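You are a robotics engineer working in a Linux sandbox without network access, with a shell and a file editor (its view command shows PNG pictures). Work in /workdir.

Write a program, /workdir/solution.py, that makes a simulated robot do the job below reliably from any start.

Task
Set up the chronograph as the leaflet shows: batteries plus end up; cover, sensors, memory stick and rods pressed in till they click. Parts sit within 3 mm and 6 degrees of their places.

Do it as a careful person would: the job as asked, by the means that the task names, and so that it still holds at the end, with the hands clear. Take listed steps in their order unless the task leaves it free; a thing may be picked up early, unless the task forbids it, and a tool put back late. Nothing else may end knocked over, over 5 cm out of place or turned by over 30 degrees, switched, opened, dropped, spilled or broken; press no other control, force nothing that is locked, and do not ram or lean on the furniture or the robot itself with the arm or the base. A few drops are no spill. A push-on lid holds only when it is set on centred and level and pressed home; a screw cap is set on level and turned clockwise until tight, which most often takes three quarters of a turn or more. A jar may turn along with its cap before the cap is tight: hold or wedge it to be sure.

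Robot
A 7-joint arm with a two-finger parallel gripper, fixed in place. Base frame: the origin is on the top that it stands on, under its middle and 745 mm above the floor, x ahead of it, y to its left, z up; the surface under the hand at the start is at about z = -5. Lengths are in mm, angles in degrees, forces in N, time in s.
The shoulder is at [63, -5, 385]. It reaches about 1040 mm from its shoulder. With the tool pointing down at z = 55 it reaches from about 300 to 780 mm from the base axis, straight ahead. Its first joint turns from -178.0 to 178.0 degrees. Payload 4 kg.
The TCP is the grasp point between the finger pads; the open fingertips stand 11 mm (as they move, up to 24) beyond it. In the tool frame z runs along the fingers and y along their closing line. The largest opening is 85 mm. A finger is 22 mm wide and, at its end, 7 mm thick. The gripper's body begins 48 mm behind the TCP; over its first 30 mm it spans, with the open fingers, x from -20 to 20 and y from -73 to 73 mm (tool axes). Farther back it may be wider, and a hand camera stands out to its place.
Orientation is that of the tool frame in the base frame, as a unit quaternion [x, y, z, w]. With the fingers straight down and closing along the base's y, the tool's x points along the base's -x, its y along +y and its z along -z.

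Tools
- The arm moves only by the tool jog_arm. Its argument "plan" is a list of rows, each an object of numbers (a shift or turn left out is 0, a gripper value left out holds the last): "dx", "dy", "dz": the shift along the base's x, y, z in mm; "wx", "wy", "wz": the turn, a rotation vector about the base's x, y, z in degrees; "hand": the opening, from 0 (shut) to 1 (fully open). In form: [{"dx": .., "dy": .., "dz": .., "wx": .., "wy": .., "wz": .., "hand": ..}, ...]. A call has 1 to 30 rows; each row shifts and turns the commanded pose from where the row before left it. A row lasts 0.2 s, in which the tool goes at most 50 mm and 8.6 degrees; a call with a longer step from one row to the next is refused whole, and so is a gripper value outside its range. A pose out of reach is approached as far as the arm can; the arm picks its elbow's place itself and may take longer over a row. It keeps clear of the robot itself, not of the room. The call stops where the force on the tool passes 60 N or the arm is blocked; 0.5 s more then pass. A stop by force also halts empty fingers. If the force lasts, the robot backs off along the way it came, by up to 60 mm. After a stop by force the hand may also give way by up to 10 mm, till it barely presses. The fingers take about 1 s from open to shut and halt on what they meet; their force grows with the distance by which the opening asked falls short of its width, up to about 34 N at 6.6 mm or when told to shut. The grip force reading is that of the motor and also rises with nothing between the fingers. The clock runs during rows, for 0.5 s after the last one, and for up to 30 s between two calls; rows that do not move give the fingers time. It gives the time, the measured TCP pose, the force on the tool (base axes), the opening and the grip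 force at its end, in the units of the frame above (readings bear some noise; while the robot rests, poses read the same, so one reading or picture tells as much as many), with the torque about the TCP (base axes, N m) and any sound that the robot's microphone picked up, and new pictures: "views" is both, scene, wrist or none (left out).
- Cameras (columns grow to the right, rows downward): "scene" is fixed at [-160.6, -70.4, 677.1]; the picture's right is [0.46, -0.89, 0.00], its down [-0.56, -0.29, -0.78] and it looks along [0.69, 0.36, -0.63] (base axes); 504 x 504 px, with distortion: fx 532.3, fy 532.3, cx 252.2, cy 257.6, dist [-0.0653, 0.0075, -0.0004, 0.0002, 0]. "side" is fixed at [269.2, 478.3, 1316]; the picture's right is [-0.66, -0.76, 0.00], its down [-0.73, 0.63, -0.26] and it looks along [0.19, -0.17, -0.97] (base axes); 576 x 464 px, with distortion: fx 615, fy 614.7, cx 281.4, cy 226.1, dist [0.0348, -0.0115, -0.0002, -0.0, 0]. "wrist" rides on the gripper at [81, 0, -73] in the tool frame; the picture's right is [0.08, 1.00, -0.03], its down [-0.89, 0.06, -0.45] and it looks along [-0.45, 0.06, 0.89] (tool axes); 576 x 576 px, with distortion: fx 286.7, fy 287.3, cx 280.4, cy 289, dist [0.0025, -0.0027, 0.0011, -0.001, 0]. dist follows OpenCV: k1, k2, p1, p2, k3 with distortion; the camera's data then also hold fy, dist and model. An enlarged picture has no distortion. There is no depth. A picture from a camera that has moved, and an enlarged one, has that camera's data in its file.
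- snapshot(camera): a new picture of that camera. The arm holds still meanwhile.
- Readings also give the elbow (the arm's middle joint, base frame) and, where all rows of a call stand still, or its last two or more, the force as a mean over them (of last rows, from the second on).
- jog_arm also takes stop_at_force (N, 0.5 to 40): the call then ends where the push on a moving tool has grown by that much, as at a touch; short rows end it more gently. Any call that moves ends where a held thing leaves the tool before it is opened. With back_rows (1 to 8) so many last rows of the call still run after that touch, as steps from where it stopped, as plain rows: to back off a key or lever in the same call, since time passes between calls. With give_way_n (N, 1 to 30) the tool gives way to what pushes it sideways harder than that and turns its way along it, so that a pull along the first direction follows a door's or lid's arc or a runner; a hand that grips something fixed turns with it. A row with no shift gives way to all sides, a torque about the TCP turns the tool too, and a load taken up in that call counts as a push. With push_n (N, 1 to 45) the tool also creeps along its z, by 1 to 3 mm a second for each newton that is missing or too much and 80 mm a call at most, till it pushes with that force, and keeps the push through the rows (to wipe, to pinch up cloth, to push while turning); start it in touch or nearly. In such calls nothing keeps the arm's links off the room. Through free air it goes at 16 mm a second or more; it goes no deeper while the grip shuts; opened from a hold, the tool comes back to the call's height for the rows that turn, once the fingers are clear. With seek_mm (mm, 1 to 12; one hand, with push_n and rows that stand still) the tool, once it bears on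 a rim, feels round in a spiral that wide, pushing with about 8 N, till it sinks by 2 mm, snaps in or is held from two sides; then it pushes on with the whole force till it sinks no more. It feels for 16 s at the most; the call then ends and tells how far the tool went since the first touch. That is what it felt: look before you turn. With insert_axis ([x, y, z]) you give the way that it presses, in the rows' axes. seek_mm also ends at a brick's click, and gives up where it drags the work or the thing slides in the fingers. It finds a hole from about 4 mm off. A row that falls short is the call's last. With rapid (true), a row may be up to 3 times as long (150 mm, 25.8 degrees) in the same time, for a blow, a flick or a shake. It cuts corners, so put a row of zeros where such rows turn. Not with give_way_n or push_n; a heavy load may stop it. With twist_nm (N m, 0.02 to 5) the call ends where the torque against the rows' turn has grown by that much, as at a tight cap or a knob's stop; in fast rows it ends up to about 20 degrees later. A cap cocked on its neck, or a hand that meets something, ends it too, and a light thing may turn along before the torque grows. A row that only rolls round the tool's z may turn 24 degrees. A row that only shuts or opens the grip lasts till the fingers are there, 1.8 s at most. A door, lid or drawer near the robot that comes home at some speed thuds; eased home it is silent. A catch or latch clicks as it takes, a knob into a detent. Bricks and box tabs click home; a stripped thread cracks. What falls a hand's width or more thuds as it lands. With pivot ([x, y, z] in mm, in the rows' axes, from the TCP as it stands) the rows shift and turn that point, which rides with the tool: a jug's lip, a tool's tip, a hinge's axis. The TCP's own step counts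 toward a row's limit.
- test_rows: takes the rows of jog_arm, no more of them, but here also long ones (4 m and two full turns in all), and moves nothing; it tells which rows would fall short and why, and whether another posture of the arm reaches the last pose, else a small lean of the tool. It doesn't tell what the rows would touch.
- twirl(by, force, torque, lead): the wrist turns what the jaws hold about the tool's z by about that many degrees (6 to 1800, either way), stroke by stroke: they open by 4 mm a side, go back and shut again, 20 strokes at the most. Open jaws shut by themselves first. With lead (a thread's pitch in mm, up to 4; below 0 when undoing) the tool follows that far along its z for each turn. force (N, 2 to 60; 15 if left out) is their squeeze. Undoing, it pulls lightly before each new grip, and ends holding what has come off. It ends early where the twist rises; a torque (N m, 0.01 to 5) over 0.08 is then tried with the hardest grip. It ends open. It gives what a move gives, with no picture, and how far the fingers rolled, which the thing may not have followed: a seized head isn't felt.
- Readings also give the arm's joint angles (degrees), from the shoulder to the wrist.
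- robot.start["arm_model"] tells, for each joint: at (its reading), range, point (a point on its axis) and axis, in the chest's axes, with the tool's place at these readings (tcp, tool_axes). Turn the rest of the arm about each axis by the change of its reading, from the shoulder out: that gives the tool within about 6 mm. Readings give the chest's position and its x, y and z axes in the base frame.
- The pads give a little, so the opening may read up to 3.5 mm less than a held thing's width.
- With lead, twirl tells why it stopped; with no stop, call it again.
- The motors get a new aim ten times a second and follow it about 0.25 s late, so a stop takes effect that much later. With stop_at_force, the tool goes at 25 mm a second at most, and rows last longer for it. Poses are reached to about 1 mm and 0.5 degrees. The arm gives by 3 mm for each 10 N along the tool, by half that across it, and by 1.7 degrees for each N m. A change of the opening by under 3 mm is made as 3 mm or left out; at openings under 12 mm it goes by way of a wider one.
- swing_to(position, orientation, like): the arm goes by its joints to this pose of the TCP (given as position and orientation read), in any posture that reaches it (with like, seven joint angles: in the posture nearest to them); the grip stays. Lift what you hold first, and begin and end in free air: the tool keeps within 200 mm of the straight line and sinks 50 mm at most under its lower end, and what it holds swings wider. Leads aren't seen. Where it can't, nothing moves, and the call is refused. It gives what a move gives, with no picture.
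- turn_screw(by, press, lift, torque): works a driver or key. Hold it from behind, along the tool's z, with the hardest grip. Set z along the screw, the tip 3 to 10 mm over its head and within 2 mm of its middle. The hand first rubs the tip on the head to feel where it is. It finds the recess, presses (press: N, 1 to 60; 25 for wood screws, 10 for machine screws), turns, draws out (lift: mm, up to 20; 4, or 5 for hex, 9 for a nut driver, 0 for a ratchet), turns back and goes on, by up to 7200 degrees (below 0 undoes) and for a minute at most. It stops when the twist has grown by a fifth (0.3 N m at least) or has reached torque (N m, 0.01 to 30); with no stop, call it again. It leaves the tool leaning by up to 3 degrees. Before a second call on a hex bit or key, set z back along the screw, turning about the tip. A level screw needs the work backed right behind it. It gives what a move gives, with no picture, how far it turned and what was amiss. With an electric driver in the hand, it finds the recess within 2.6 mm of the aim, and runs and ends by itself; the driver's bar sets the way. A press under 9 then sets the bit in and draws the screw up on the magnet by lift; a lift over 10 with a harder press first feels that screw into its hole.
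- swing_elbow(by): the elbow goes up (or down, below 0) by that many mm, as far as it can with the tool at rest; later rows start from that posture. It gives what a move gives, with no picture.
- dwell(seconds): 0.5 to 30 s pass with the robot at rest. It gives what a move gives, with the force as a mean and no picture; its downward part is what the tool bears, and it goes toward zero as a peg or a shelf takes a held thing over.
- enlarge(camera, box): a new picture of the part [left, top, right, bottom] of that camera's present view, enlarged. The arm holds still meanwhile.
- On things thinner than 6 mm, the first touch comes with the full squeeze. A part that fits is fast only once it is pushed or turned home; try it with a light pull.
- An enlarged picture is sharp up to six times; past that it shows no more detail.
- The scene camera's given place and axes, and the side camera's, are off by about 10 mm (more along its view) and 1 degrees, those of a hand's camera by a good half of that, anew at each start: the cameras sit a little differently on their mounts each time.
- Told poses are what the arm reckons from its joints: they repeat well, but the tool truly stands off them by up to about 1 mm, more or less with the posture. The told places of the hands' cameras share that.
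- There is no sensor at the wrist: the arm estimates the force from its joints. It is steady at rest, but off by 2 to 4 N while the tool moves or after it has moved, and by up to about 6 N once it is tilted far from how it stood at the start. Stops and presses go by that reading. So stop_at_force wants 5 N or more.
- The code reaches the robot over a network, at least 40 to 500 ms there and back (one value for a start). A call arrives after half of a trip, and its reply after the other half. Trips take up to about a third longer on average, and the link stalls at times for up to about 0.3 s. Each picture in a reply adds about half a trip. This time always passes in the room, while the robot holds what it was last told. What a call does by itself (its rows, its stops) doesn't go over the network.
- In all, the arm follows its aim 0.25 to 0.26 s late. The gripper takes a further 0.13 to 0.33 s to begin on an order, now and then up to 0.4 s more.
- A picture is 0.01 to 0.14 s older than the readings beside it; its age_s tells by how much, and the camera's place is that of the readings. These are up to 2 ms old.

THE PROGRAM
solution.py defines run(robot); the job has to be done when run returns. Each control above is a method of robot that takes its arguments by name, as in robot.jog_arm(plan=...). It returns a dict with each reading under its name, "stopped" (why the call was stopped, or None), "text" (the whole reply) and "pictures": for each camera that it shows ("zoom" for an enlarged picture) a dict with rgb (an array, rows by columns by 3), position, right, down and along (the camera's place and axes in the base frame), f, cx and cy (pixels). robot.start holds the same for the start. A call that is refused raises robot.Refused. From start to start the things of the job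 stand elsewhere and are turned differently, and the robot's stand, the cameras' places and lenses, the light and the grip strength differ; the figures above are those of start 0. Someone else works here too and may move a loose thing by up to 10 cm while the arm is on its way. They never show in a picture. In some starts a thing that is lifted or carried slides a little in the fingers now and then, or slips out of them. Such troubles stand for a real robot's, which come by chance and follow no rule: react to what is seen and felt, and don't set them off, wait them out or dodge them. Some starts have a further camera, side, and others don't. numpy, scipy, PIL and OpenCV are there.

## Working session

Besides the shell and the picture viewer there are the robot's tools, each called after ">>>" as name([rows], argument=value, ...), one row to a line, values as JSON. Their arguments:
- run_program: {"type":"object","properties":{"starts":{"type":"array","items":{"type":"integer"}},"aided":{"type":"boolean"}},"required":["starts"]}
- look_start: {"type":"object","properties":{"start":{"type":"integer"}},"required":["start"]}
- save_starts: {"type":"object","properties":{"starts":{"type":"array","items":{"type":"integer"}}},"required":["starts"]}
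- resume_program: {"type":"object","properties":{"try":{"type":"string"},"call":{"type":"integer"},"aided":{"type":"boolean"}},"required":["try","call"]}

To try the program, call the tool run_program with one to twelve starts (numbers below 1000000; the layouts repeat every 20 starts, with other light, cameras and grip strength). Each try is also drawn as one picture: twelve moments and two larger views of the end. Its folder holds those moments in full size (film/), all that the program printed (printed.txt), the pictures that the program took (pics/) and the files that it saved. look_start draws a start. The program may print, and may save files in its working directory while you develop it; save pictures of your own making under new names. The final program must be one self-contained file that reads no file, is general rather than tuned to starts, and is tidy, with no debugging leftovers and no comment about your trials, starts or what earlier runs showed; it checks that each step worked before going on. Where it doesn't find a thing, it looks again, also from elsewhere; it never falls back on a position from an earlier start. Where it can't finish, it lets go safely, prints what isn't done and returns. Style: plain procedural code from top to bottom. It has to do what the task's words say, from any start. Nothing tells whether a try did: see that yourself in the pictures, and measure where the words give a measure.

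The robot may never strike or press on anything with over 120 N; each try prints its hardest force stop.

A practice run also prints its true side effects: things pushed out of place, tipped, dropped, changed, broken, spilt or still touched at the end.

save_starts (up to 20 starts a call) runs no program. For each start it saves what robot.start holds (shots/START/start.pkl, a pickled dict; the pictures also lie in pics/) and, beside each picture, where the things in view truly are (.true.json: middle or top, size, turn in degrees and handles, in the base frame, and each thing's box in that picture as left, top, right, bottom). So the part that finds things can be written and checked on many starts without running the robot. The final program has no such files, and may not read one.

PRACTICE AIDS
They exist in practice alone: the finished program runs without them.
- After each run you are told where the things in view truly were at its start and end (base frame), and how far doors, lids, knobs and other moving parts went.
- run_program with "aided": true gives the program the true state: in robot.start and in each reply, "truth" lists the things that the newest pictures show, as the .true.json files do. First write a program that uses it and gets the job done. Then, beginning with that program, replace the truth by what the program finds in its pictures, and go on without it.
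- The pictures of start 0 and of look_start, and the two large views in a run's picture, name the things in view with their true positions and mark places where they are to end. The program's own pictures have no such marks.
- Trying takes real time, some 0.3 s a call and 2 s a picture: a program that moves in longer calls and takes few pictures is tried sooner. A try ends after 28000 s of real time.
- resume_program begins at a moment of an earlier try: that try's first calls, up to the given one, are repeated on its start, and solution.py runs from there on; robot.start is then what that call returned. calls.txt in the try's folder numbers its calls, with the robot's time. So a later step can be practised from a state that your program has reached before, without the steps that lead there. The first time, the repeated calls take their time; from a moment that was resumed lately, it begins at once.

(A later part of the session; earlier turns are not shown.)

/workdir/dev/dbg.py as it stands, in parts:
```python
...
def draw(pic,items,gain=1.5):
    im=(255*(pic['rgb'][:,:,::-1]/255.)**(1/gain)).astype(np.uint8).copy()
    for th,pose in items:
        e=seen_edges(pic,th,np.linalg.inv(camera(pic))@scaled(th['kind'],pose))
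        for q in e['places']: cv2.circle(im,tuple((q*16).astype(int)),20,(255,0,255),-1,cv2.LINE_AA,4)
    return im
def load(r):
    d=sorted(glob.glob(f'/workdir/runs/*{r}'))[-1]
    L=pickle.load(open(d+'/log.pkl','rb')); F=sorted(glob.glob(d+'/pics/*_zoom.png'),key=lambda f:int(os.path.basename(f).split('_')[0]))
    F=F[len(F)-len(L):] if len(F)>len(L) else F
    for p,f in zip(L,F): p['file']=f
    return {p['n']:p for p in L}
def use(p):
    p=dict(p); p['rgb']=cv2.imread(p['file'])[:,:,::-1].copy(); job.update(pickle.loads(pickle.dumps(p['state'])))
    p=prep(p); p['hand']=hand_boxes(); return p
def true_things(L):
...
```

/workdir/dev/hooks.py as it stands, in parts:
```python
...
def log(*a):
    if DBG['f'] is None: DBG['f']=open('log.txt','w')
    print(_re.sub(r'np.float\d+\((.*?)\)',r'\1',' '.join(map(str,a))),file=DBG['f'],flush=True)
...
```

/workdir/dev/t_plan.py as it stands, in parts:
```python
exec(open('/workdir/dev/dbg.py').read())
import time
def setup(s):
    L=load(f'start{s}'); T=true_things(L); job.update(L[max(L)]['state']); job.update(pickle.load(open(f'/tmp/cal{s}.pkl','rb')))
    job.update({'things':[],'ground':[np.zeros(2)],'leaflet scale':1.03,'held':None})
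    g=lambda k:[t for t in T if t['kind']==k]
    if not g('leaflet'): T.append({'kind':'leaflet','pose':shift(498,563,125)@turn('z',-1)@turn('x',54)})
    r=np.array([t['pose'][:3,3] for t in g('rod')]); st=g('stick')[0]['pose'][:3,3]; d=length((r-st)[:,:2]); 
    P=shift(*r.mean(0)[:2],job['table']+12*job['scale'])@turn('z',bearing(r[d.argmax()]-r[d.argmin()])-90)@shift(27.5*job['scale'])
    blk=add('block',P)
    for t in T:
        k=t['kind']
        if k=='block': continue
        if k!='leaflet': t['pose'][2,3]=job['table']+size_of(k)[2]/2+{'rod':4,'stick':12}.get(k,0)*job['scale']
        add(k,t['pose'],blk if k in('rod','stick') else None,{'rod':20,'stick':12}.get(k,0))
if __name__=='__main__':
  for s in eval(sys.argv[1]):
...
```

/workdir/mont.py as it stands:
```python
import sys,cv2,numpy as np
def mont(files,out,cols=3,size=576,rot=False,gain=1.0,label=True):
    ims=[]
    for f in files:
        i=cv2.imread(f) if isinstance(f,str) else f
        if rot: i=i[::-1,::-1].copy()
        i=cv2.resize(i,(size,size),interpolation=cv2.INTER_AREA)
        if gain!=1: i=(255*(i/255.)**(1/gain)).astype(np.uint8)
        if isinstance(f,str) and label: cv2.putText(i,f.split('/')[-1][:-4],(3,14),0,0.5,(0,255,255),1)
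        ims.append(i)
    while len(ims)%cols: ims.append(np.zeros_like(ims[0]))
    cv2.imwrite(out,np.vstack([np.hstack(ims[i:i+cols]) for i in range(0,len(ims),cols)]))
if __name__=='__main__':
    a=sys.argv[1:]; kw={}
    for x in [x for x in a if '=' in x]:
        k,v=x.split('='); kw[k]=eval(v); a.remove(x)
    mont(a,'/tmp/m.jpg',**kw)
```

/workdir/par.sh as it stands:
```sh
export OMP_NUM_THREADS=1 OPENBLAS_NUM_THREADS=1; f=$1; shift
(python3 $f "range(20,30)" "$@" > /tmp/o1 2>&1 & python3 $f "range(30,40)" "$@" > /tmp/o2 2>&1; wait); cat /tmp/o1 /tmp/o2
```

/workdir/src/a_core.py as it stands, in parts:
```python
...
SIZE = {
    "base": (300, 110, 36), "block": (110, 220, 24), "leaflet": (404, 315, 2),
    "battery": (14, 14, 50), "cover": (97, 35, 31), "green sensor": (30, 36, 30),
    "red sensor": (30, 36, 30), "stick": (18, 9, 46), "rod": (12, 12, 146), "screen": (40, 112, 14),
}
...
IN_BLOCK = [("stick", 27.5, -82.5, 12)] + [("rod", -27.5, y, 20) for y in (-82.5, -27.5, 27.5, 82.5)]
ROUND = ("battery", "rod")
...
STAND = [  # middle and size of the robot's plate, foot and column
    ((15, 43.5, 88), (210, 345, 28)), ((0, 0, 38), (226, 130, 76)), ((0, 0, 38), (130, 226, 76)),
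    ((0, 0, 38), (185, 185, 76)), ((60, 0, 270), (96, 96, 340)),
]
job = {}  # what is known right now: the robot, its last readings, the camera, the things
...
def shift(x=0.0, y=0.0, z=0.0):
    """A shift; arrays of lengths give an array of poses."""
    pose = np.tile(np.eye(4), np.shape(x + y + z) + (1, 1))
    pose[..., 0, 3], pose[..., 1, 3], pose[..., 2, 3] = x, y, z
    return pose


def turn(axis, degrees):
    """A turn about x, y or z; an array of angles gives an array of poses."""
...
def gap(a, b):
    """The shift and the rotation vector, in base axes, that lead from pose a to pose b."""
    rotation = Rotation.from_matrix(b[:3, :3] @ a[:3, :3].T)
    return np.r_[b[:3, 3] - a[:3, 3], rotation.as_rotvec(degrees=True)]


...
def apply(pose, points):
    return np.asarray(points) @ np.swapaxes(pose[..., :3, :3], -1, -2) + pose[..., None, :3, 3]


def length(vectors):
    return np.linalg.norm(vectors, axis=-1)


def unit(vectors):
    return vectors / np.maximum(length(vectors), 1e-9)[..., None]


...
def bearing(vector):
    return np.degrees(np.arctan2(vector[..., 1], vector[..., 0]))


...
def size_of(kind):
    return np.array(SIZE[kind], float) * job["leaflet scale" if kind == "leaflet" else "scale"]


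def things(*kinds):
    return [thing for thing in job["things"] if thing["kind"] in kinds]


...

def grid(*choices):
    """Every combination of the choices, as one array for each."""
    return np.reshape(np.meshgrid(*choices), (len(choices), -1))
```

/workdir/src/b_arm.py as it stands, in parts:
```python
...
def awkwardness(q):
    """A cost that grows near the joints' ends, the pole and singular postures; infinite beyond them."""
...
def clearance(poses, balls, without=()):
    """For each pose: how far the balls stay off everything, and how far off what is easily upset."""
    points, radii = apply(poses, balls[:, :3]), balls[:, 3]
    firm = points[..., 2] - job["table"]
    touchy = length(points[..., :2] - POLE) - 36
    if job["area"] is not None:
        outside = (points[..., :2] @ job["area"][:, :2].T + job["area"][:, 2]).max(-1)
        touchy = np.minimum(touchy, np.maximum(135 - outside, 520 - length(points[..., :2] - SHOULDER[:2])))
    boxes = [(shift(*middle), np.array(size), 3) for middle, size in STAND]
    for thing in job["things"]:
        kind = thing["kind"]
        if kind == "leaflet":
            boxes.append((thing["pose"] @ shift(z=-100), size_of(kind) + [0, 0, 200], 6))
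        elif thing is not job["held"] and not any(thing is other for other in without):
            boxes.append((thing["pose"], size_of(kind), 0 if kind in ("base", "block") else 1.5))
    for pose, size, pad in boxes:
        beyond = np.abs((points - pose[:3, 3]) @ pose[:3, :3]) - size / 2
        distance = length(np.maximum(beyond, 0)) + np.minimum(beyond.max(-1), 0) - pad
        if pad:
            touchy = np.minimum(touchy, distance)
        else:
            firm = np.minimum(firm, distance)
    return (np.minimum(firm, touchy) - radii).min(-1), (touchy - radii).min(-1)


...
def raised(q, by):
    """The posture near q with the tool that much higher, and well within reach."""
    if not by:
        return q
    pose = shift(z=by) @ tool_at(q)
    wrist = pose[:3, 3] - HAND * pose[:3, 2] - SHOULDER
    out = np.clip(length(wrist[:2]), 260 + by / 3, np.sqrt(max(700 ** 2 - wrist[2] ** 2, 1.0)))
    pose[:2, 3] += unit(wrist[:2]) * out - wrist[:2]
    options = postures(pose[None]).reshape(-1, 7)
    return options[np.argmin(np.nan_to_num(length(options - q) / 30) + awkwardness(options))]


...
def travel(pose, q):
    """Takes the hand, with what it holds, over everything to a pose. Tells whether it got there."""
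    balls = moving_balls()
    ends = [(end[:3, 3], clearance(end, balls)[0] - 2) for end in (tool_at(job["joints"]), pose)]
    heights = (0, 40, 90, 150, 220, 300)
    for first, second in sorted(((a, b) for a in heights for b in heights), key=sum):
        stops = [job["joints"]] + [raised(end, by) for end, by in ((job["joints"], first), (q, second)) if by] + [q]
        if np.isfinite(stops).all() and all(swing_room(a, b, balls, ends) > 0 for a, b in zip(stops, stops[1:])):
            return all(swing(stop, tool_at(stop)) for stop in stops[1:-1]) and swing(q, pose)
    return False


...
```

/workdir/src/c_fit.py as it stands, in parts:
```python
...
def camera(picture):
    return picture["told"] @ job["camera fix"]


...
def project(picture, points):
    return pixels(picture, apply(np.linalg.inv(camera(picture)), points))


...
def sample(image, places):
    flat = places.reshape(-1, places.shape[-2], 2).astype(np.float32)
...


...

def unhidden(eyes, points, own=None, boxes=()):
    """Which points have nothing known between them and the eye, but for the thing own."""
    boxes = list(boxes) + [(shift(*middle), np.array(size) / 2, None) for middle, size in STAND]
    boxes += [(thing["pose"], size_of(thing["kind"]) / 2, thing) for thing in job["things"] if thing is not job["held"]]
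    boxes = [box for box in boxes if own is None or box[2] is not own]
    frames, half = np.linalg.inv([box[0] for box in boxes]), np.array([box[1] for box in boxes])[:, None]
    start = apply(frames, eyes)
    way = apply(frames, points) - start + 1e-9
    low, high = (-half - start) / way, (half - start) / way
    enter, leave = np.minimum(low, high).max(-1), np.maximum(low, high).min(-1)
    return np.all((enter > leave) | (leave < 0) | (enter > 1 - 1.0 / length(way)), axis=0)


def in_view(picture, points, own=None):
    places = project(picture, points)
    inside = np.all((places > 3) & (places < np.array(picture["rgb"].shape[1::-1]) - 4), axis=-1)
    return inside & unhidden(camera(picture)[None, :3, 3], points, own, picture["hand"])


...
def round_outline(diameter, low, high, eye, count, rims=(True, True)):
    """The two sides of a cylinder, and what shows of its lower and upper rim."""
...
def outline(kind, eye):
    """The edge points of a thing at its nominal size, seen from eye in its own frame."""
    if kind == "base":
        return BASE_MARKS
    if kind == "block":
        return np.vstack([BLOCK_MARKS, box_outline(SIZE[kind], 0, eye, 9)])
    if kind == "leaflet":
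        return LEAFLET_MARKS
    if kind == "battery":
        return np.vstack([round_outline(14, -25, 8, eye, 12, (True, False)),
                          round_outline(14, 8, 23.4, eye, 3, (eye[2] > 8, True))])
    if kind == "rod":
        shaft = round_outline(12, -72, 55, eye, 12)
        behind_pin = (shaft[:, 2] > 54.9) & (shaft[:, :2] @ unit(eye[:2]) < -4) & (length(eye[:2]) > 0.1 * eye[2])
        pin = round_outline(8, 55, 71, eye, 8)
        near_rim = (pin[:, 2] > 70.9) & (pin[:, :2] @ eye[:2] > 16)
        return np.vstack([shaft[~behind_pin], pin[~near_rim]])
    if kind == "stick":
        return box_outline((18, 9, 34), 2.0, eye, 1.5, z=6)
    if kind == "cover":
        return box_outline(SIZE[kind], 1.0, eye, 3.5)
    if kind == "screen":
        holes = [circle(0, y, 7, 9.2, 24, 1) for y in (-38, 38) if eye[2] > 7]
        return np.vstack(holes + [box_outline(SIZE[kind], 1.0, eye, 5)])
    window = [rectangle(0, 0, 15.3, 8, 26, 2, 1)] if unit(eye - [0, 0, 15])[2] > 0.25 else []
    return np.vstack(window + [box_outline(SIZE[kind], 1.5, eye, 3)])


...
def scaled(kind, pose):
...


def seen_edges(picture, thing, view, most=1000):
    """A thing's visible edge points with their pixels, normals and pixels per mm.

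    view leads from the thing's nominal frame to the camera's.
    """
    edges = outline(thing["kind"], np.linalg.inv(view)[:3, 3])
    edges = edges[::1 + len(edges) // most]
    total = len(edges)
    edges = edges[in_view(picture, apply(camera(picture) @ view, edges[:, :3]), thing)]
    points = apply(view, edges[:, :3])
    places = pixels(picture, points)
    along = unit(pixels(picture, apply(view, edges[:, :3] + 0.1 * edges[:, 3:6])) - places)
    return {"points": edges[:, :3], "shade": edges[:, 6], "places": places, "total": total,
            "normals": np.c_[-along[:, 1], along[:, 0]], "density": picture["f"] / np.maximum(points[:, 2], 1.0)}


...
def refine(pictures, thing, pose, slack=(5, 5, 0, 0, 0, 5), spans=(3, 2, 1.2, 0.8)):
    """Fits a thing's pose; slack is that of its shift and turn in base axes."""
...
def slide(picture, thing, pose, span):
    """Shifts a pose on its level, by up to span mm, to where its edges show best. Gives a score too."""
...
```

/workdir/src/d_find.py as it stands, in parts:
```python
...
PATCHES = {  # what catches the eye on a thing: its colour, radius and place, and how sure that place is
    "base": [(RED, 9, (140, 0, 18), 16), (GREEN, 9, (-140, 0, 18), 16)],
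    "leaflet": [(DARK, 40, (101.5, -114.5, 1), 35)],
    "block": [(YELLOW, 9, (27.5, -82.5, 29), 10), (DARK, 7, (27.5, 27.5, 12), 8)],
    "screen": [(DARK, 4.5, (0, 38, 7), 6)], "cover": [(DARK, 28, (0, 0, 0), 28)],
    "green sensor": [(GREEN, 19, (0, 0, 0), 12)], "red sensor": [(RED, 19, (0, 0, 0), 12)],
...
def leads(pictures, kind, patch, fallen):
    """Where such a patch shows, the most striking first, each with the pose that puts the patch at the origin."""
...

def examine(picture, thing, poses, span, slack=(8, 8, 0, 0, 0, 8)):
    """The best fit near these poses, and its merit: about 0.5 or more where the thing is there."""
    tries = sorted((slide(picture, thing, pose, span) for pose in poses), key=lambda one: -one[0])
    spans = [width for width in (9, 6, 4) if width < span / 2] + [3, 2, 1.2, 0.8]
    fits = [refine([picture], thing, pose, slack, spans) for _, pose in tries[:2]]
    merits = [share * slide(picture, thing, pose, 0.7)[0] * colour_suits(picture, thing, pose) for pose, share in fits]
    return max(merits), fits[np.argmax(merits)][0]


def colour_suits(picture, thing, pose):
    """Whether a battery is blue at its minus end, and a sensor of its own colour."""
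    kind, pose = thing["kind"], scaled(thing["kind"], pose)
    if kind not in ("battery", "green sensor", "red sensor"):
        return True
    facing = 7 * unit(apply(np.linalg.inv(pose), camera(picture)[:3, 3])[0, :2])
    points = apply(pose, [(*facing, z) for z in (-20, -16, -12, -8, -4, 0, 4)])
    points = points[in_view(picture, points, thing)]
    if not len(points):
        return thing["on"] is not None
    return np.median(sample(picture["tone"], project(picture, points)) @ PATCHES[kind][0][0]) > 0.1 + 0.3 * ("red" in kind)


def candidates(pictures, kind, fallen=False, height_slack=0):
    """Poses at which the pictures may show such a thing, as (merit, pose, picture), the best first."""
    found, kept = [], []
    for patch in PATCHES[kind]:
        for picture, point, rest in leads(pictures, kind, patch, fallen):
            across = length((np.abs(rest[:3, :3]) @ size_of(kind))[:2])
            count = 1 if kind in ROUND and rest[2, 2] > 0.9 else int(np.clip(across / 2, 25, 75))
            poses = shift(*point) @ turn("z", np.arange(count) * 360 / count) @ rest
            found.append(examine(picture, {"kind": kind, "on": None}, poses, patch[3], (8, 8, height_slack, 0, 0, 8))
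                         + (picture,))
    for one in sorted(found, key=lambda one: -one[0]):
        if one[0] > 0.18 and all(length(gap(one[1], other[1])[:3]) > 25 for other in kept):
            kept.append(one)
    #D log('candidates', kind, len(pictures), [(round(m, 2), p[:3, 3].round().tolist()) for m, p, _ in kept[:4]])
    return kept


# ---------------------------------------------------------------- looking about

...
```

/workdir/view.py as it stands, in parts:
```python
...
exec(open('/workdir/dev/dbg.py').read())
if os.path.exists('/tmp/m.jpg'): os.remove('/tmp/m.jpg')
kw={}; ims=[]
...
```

```bash
cd /workdir && sed -n 468,484p runs/011_start20/log.txt | cut -c1-150; cat > dev/ov.py <<'E'
# overlay: python3 dev/ov.py RUN n n ... [cols= size=]; draws all known things (held in hand) on pictures
exec(open('/workdir/dev/dbg.py').read())
kw={}; ims=[]
for a in sys.argv[1:]:
    if '=' in a: k,v=a.split('='); kw[k]=eval(v)
    elif not a.isdigit(): L=load(a); name=a
    else:
        p=use(L[int(a)]); items=[(t,job['tool']@job['in hand'] if t is job['held'] else t['pose']) for t in job['things']]
        im=draw(p,items); cv2.putText(im,name[-4:]+' '+a,(3,20),0,0.7,(0,255,255),2); ims.append(im)
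mont(ims,'/tmp/m.jpg',**{**dict(cols=3,size=500,gain=1),**kw})
E
python3 dev/ov.py 011_start20 94 226 271 284 333 469 371 466 189
```

```text
  #315 648s jog_a d=[9.7, 0.8, 59.2] -> [163.0, 296.9, 126.7] F [-0.3, -1.0, -0.1] w 45.5
  #316 650s jog_a d=[0, 0, 0] -> [163.0, 296.8, 126.2] F [0.3, -0.8, 1.0] w 0.0
  #317 652s swing -> [156.1, 297.2, 103.9] F [2.5, 0.3, 1.0] w 0.0 q [ 71  37  -1 132   2  11  75]
press_home red sensor 0.0
  #318 654s jog_a stop_at_force=12 d=[-0.2, 0.5, -20.8] -> [156.2, 297.8, 82.9] F [0.4, -0.4, 1.4] w 0.0
  #319 656s jog_a stop_at_force=12 d=[-0.3, -0.1, -4.8] -> [155.7, 297.8, 78.7] F [0.9, -0.8, 1.6] w 0.0
  #320 658s jog_a stop_at_force=7 d=[0.2, -0.1, -17.6] -> [155.6, 298.3, 77.9] F [0.8, -1.0, 2.4] w 0.0 stopped in row 3: touch
touch [-0.3   0.65  8.8   0.14  0.08  0.03]
  #321 659s jog_a d=[-0.0, -0.0, -2.3] -> [155.7, 298.4, 77.8] F [0.9, -1.6, 6.7] w 0.0
  #322 660s jog_a d=[0.0, -0.2, -2.3] -> [155.7, 298.4, 77.6] F [0.8, -2.4, 12.2] w 0.0
  #323 662s jog_a d=[-0.0, -0.3, -2.3] -> [155.5, 298.4, 77.2] F [0.4, -2.3, 19.8] w 0.0
  #324 663s jog_a d=[-0.1, -0.3, -2.3] -> [155.5, 298.4, 76.9] F [0.3, -2.9, 24.7] w 0.0
  #325 664s jog_a d=[-0.1, -0.4, -2.3] -> [155.4, 297.0, 70.6] F [1.1, 1.1, 3.7] w 9.9 heard: snap stops so far: 1, the hardest at 73 N stopped in row
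pressed [-0.5  -0.65  1.5   0.28  0.16  0.03] [0.2 1.9 2.1] True
  #326 666s jog_a d=[0.2, 1.2, 11.5] -> [155.1, 298.7, 81.8] F [0.5, -1.2, -1.0] w 6.0 stops so far: 1, the hardest at 73 N
  #327 668s jog_a d=[0.8, -1.0, 37.3] -> [156.0, 296.5, 118.2] F [1.7, 0.6, -0.3] w 6.0 stops so far: 1, the hardest at 73 N
  #328 pic close_look/sits_right
```

View /tmp/m.jpg

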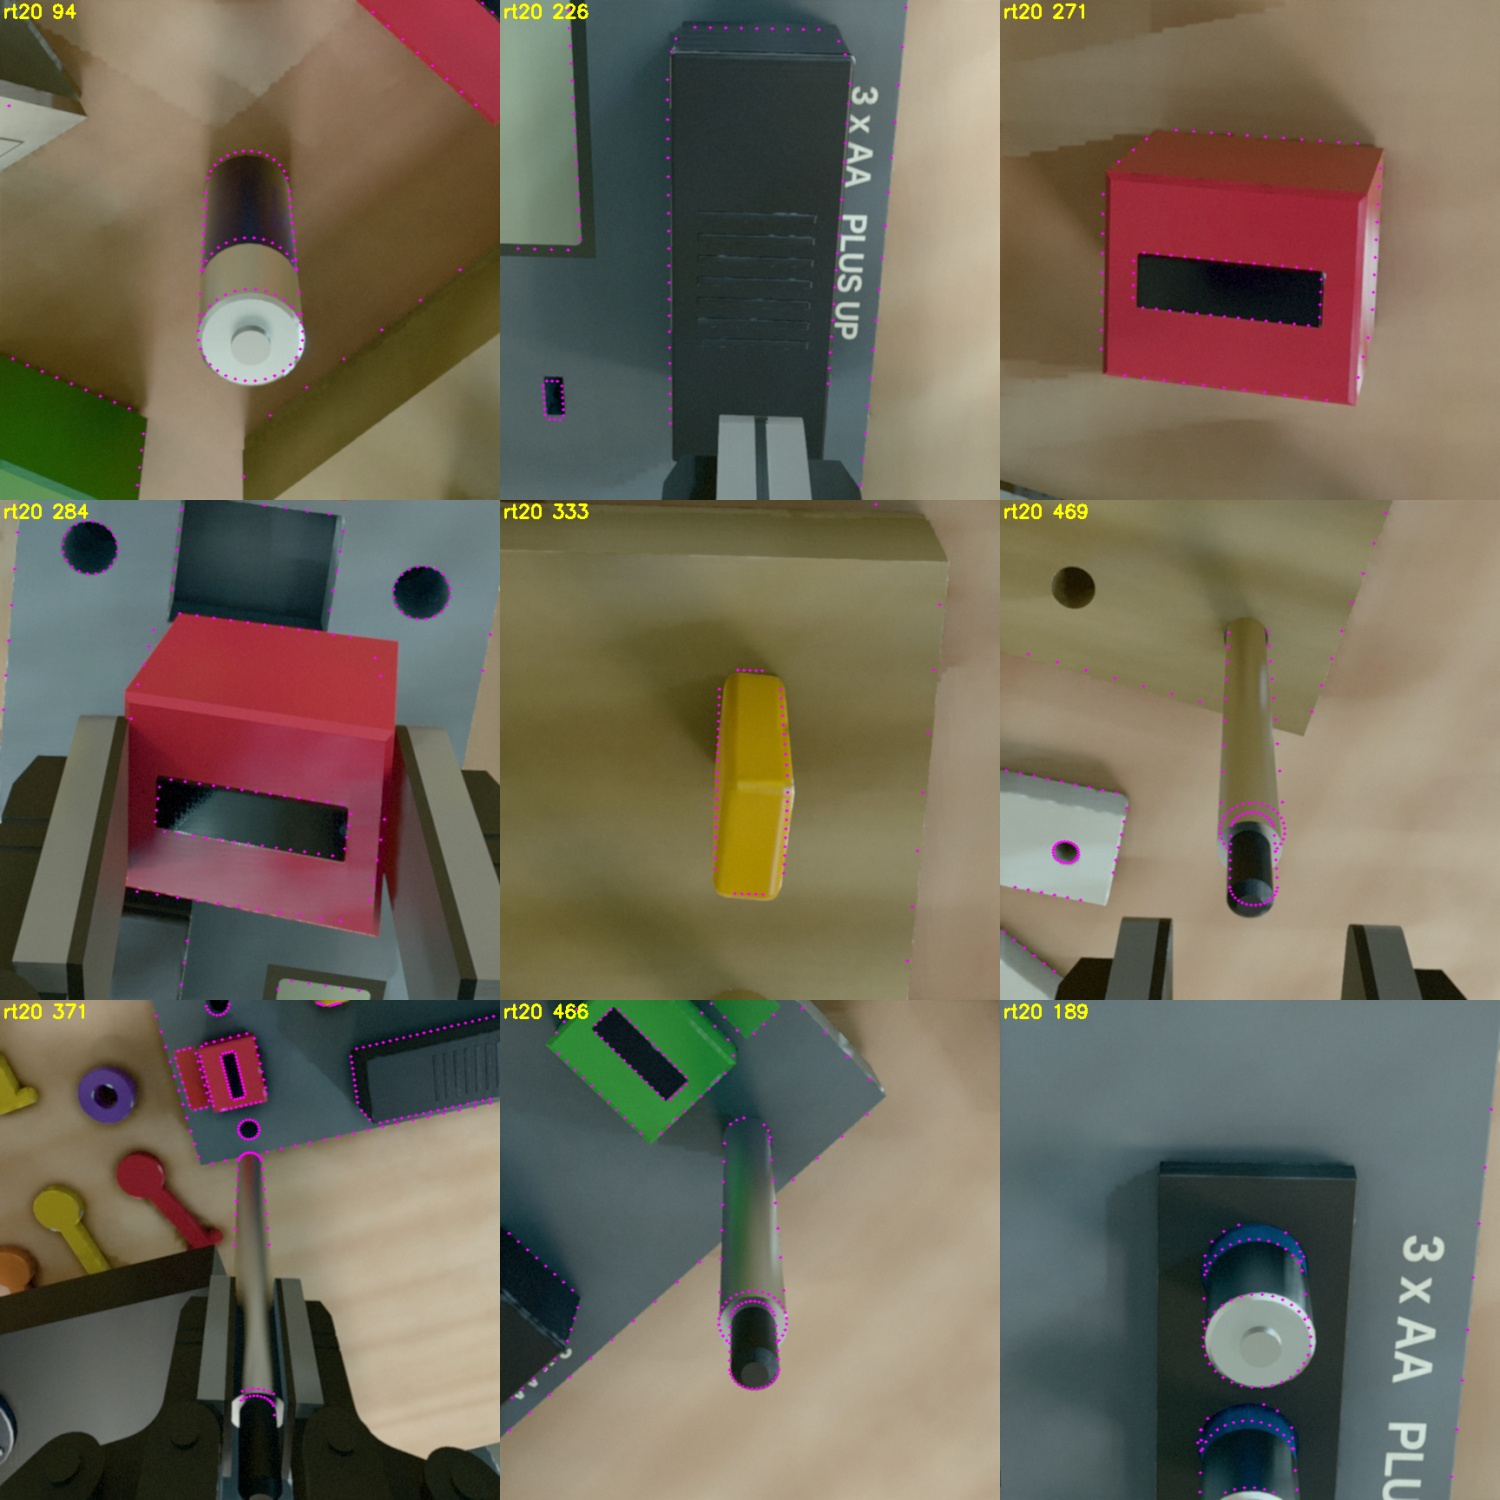

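```bash
cd /workdir && cat > rep.py <<'E'
def rep(f,*pairs):
    s=open('/workdir/src/'+f).read()
    for a,b in zip(pairs[::2],pairs[1::2]):
        if isinstance(a,tuple):
            i=s.index(a[0]); j=s.index(a[1],i+1) if a[1] else len(s); s=s[:i]+b+s[j:]
        else:
            assert s.count(a)==1,(f,a,s.count(a)); s=s.replace(a,b)
    open('/workdir/src/'+f,'w').write(s)
E
python3 - <<'E'
from rep import rep
rep('a_core.py',('def things(','def grid('),'''def new_thing(kind, pose=np.eye(4), on=None, depth=0.0):
    """Lists a thing. on is what it stands in, depth how deep; it is lost while its place isn't known."""
    job["things"].append({"kind": kind, "pose": pose, "on": on, "depth": depth, "lost": on is None})
    return job["things"][-1]


def known():
    """The things that rest at known places."""
    return [thing for thing in job["things"] if not (thing["on"] or thing)["lost"] and thing is not job["held"]]


def riders(thing):
    return [other for other in job["things"] if other["on"] is thing and other is not job["held"]]


def put(thing, pose):
    """Notes a thing's new pose; what stands on it goes along."""
    for rider in riders(thing):
        rider["pose"] = pose @ np.linalg.inv(thing["pose"]) @ rider["pose"]
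    thing.update(pose=pose, lost=False)


''')
rep('b_arm.py','''    for thing in job["things"]:
        kind''','''    for thing in known():
        kind''','''thing is not job["held"] and not any''','not any','520 - length','550 - length',
'''    return options[np.argmin(np.nan_to_num(length(options - q) / 30) + awkwardness(options))]
''','''    costs = np.nan_to_num(length(options - q) / 30) + awkwardness(options)
    return options[costs.argmin()] if np.isfinite(costs.min()) else q
''','''np.isfinite(stops).all() and ''','')
rep('c_fit.py',('def unhidden','    frames, half'),'''def unhidden(eyes, points, own=None, boxes=()):
    """Which points have nothing known between them and the eye, but for the thing own and its riders."""
    boxes = list(boxes) + [(shift(*middle), np.array(size) / 2, None) for middle, size in STAND]
    boxes += [(thing["pose"], size_of(thing["kind"]) / 2, thing["on"]) for thing in known() if thing is not own]
    boxes = [box for box in boxes if own is None or box[2] is not own]
''',
'def in_view(picture, points, own=None):','def in_view(picture, points, own=None, boxes=()):',
'own, picture["hand"])','own, picture["hand"] + list(boxes))',
'''shaft = round_outline(12, -72, 55, eye, 12)''','''shaft = round_outline(12, -72, 55, eye, 12)[::2]''',
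'''round_outline(8, 55, 71, eye, 8)''','''round_outline(8, 55, 71, eye, 14)''',
('    edges = outline(thing["kind"], np.linalg.inv(view)','    points = apply(view, edges'),'''    eye, boxes = np.linalg.inv(view)[:3, 3], []
    edges = outline(thing["kind"], eye)
    for rider in riders(thing):
        place = np.linalg.inv(scaled(thing["kind"], thing["pose"])) @ scaled(rider["kind"], rider["pose"])
        boxes.append((camera(picture) @ view @ place, np.array(SIZE[rider["kind"]]) / 2, None))
    edges = edges[::1 + len(edges) // most]
    total = len(edges)
    edges = edges[in_view(picture, apply(camera(picture) @ view, edges[:, :3]), thing, boxes)]
''')
rep('d_find.py',('def examine','# ---------------------------------------------------------------- looking about'),'''def examine(picture, thing, poses, span, slack=(8, 8, 0, 0, 0, 8)):
    """The best fit near these poses, and its merit: about 0.5 where the thing is there."""
    tries = sorted((slide(picture, thing, pose, span) for pose in poses), key=lambda one: -one[0])
    spans = [width for width in (9, 6, 4) if width < span / 2] + [3, 2, 1.2, 0.8]
    fits = [refine([picture], thing, pose, slack, spans) for _, pose in tries[:2]]
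    merits = [share * slide(picture, thing, pose, 0.7)[0] for pose, share in fits]
    return max(merits), fits[np.argmax(merits)][0]


def tint(picture, thing, pose):
    """How much more of its own colour a thing shows than the picture as a whole; None where that is hidden."""
    colour, _, place, _ = PATCHES[thing["kind"]][0]
    pose = scaled(thing["kind"], pose) @ shift(*place)
    facing = 4 * unit(apply(np.linalg.inv(pose), camera(picture)[:3, 3])[0, :2])
    points = apply(pose, [(*facing, z) for z in (-12, -8, -4, 0, 4, 8)])
    points = points[in_view(picture, points, thing)]
    if not len(points):
        return None
    return np.percentile(sample(picture["tone"], project(picture, points)) @ colour, 70) - np.median(
        picture["tone"][::8, ::8] @ colour)


def candidates(pictures, thing, fallen=False, height_slack=0):
    """Poses at which the pictures may show a thing, as (merit, pose, picture), the best first."""
    kind, found, kept = thing["kind"], [], []
    for patch in PATCHES[kind]:
        for picture, point, rest in leads(pictures, kind, patch, fallen):
            across = length((np.abs(rest[:3, :3]) @ size_of(kind))[:2])
            count = 1 if kind in ROUND and rest[2, 2] > 0.9 else int(np.clip(across / 2, 25, 75))
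            poses = shift(*point) @ turn("z", np.arange(count) * 360 / count) @ rest
            merit, pose = examine(picture, thing, poses, patch[3], (8, 8, height_slack, 0, 0, 8))
            found.append((merit, pose, picture))
    for one in sorted(found, key=lambda one: -one[0]):
        if one[0] > 0.18 and all(length(gap(one[1], other[1])[:3]) > 25 for other in kept):
            kept.append(one)
    #D log('candidates', kind, len(pictures), [(round(m, 2), p[:3, 3].round().astype(int).tolist()) for m, p, _ in kept[:4]])
    return kept


''')
E
cat > dev/t_find.py <<'E'
exec(open('/workdir/dev/dbg.py').read())
import time
def world(s):
    L=load(f'0[01][09]_start{s}'); T=true_things(L)
    pics=[use(p) for p in L.values() if p['tag'].startswith('survey') and p['f']>400]
    job.update(pickle.load(open(f'/tmp/cal{s}.pkl','rb'))); job.update({'things':[],'leaflet scale':1.03,'held':None,'area':None})
    g=lambda k:[t for t in T if t['kind']==k]
    r=np.array([t['pose'][:3,3] for t in g('rod')]); st=g('stick')[0]['pose'][:3,3]; d=length((r-st)[:,:2])
    T=[t for t in T if t['kind']!='block']+[{'kind':'block','pose':shift(*r.mean(0)[:2],job['table']+12*job['scale'])@turn('z',bearing(r[d.argmax()]-r[d.argmin()])-90)@shift(27.5*job['scale'])}]
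    for t in g('base')+g('leaflet'): put(new_thing(t['kind']),t['pose'])
    return pics,T
if __name__=='__main__':
  for s in eval(sys.argv[1]):
    pics,T=world(s); R=[]
    for kind in ["green sensor","red sensor","block","screen","cover","battery"]:
        th=new_thing(kind)
        for k,x,y,dp in IN_BLOCK*(kind=='block'): new_thing(k,shift(*np.array([x,y,12-dp+SIZE[k][2]/2])*job['scale']),th,dp)
        tr=[t for t in T if t['kind']==kind]
        if kind in sys.argv[2:] or len(sys.argv)<3:
          for m,P,p in candidates(pics,th)[:6]:
            R.append((kind,min(length(P[:2,3]-t['pose'][:2,3]) for t in tr)<8,m,tint(p,th,P),P[:2,3].round()))
        put(th,tr[0]['pose'])
        for t in tr[1:]: put(new_thing(kind),t['pose'])
    pickle.dump(R,open(f'/tmp/find{s}.pkl','wb'))
E
cat > dev/t_find2.py <<'E'
import pickle,numpy as np
R={s:pickle.load(open(f'/tmp/find{s}.pkl','rb')) for s in range(20,40)}
for k in ["green sensor","red sensor","block","screen","cover","battery"]:
    t=[(round(float(m),2),s,None if c is None else round(float(c),2)) for s in R for kk,ok,m,c,_ in R[s] if kk==k and ok]; f=[(round(float(m),2),s,None if c is None else round(float(c),2),p.astype(int).tolist()) for s in R for kk,ok,m,c,p in R[s] if kk==k and not ok]
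    if not t: continue
    print(k,len(t),'lowest true',sorted(t)[:6],'\n   lowest tints',sorted((c,s) for m,s,c in t if c is not None)[:8],'\n   false',sorted(f,key=lambda x:-x[0])[:9])
E
time bash par.sh dev/t_find.py; python3 dev/t_find2.py
```

```text
green sensor 20 lowest true [(0.42, 34, 0.79), (0.46, 30, 1.01), (0.49, 22, 0.85), (0.5, 26, 1.44), (0.53, 39, 0.73), (0.54, 20, 1.2)] 
   lowest tints [(0.02, 24), (0.5, 31), (0.73, 39), (0.79, 34), (0.85, 22), (0.9, 28), (0.91, 37), (0.95, 35)] 
   false [(0.36, 24, 0.7, [406, 599]), (0.26, 37, 0.25, [-86, 193]), (0.24, 36, 0.68, [-96, 466]), (0.22, 23, 0.43, [3, 830]), (0.2, 21, 0.4, [-138, 232]), (0.2, 32, 0.71, [-167, 476]), (0.18, 21, -0.07, [54, 301])]
red sensor 20 lowest true [(0.3, 20, 1.34), (0.39, 34, 1.0), (0.43, 30, 1.19), (0.49, 22, 0.93), (0.5, 39, 1.06), (0.52, 21, 1.0)] 
   lowest tints [(0.89, 23), (0.89, 29), (0.93, 22), (0.93, 37), (0.96, 28), (1.0, 21), (1.0, 34), (1.05, 35)] 
   false [(0.25, 30, 0.56, [-13, 194]), (0.2, 27, 0.59, [-24, 196]), (0.2, 37, 0.98, [56, 193]), (0.19, 21, 0.14, [-125, 198]), (0.19, 29, 0.43, [85, 195]), (0.19, 36, -0.04, [703, 532])]
block 20 lowest true [(0.36, 30, 1.11), (0.41, 34, 1.56), (0.42, 23, None), (0.44, 20, 0.84), (0.46, 22, None), (0.46, 32, 0.92)] 
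   lowest tints [(-0.61, 36), (0.54, 37), (0.69, 31), (0.77, 25), (0.84, 20), (0.92, 32), (0.95, 35), (1.11, 30)] 
   false [(0.4, 35, None, [222, -280]), (0.39, 31, None, [245, -284]), (0.37, 24, None, [256, -275]), (0.37, 39, 0.16, [714, 138]), (0.31, 24, -1.23, [367, -256]), (0.3, 36, 0.02, [705, 193]), (0.3, 37, None, [598, 137]), (0.29, 23, -0.74, [713, -130]), (0.29, 36, 0.47, [701, 306])]
screen 39 lowest true [(0.47, 36, 1.94), (0.49, 34, 0.55), (0.51, 22, 1.54), (0.53, 21, 1.72), (0.56, 20, 0.73), (0.56, 33, 1.65)] 
   lowest tints [(0.51, 30), (0.55, 34), (0.71, 30), (0.71, 32), (0.73, 20), (0.8, 22), (0.8, 26), (0.81, 32)] 
   false [(0.37, 29, 2.03, [-420, 629]), (0.31, 38, 1.48, [621, 194]), (0.28, 20, 1.67, [-215, 93]), (0.27, 33, None, [415, 563]), (0.26, 36, 1.25, [-109, 186]), (0.24, 24, 1.1, [551, -210]), (0.24, 25, 0.83, [425, 589]), (0.24, 30, 1.4, [153, 376]), (0.24, 34, 1.57, [167, 368])]
cover 20 lowest true [(0.5, 35, 1.48), (0.52, 34, 1.44), (0.54, 32, 1.94), (0.55, 26, 1.66), (0.56, 36, 1.66), (0.58, 22, 1.42)] 
   lowest tints [(1.32, 25), (1.35, 30), (1.35, 39), (1.36, 29), (1.37, 37), (1.42, 22), (1.44, 34), (1.48, 35)] 
   false [(0.49, 39, None, [724, 169]), (0.47, 22, None, [227, 204]), (0.46, 33, 1.29, [-274, 259]), (0.43, 22, -0.23, [480, -54]), (0.41, 33, 0.19, [-308, 285]), (0.4, 28, 1.23, [-73, 323]), (0.39, 22, 0.8, [-21, 514]), (0.38, 22, 1.02, [-92, 556]), (0.38, 38, -0.53, [264, -6])]
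battery 56 lowest true [(0.19, 28, 1.15), (0.2, 34, 1.49), (0.31, 22, 1.47), (0.32, 20, 1.93), (0.32, 22, 1.11), (0.32, 27, 1.29)] 
   lowest tints [(-0.38, 24), (0.2, 24), (0.37, 31), (0.52, 24), (0.8, 38), (0.97, 25), (1.04, 30), (1.05, 27)] 
   false [(0.52, 34, 0.25, [-303, 233]), (0.39, 33, 0.67, [-373, 540]), (0.35, 24, -0.04, [112, 769]), (0.35, 31, 0.11, [-23, 522]), (0.34, 38, 0.97, [37, 343]), (0.33, 37, 0.51, [7, 385]), (0.32, 31, 0.04, [29, 580]), (0.29, 24, 0.09, [172, 592]), (0.28, 35, 0.1, [170, -7])]
real	3m32.822s
user	6m56.696s
sys	0m1.420s
```

```bash
cd /workdir && cat > /tmp/a.py <<'E'
__name__='x'
exec(open('/workdir/dev/t_find.py').read())
ims=[]
for s in range(20,40):
    R=pickle.load(open(f'/tmp/find{s}.pkl','rb'))
    if sum(r[1] and r[2]>.25 for r in R if r[0]=='battery')==3 and sum(r[1] for r in R if r[0]=='screen')==2: continue
    pics,T=world(s)
    for t in T:
        if t['kind'] in('battery','screen') and not any(r[0]==t['kind'] and r[2]>.25 and length(r[4]-t['pose'][:2,3])<9 for r in R):
            n=0
            for p in pics:
                if in_view(p,t['pose'][None,:3,3])[0]:
                    u,v=project(p,t['pose'][:3,3])[0]; im=cv2.resize(cv2.getRectSubPix(p['rgb'][:,:,::-1].copy(),(100,100),(u,v)),None,fx=2,fy=2); m=examine(p,new_thing(t['kind']),[t['pose']],8)[0]
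                    cv2.putText(im,f'{s} {m:.2f}',(3,15),0,.5,(0,255,255),1); ims.append(im); n+=1
            print(s,t['kind'],t['pose'][:3,3],n)
mont(ims,'/tmp/m.jpg',cols=7,size=200,gain=1.5)
E
python3 /tmp/a.py
```

```text
23 screen [ 778. -250.    4.] 1
28 battery [764.  49.  24.] 2
34 battery [769. 247.  25.] 1
34 battery [ 776. -101.   25.] 1
35 battery [ 200. -368.   21.] 2
35 battery [ 219. -399.   21.] 2
36 battery [746. 389.  19.] 1
```

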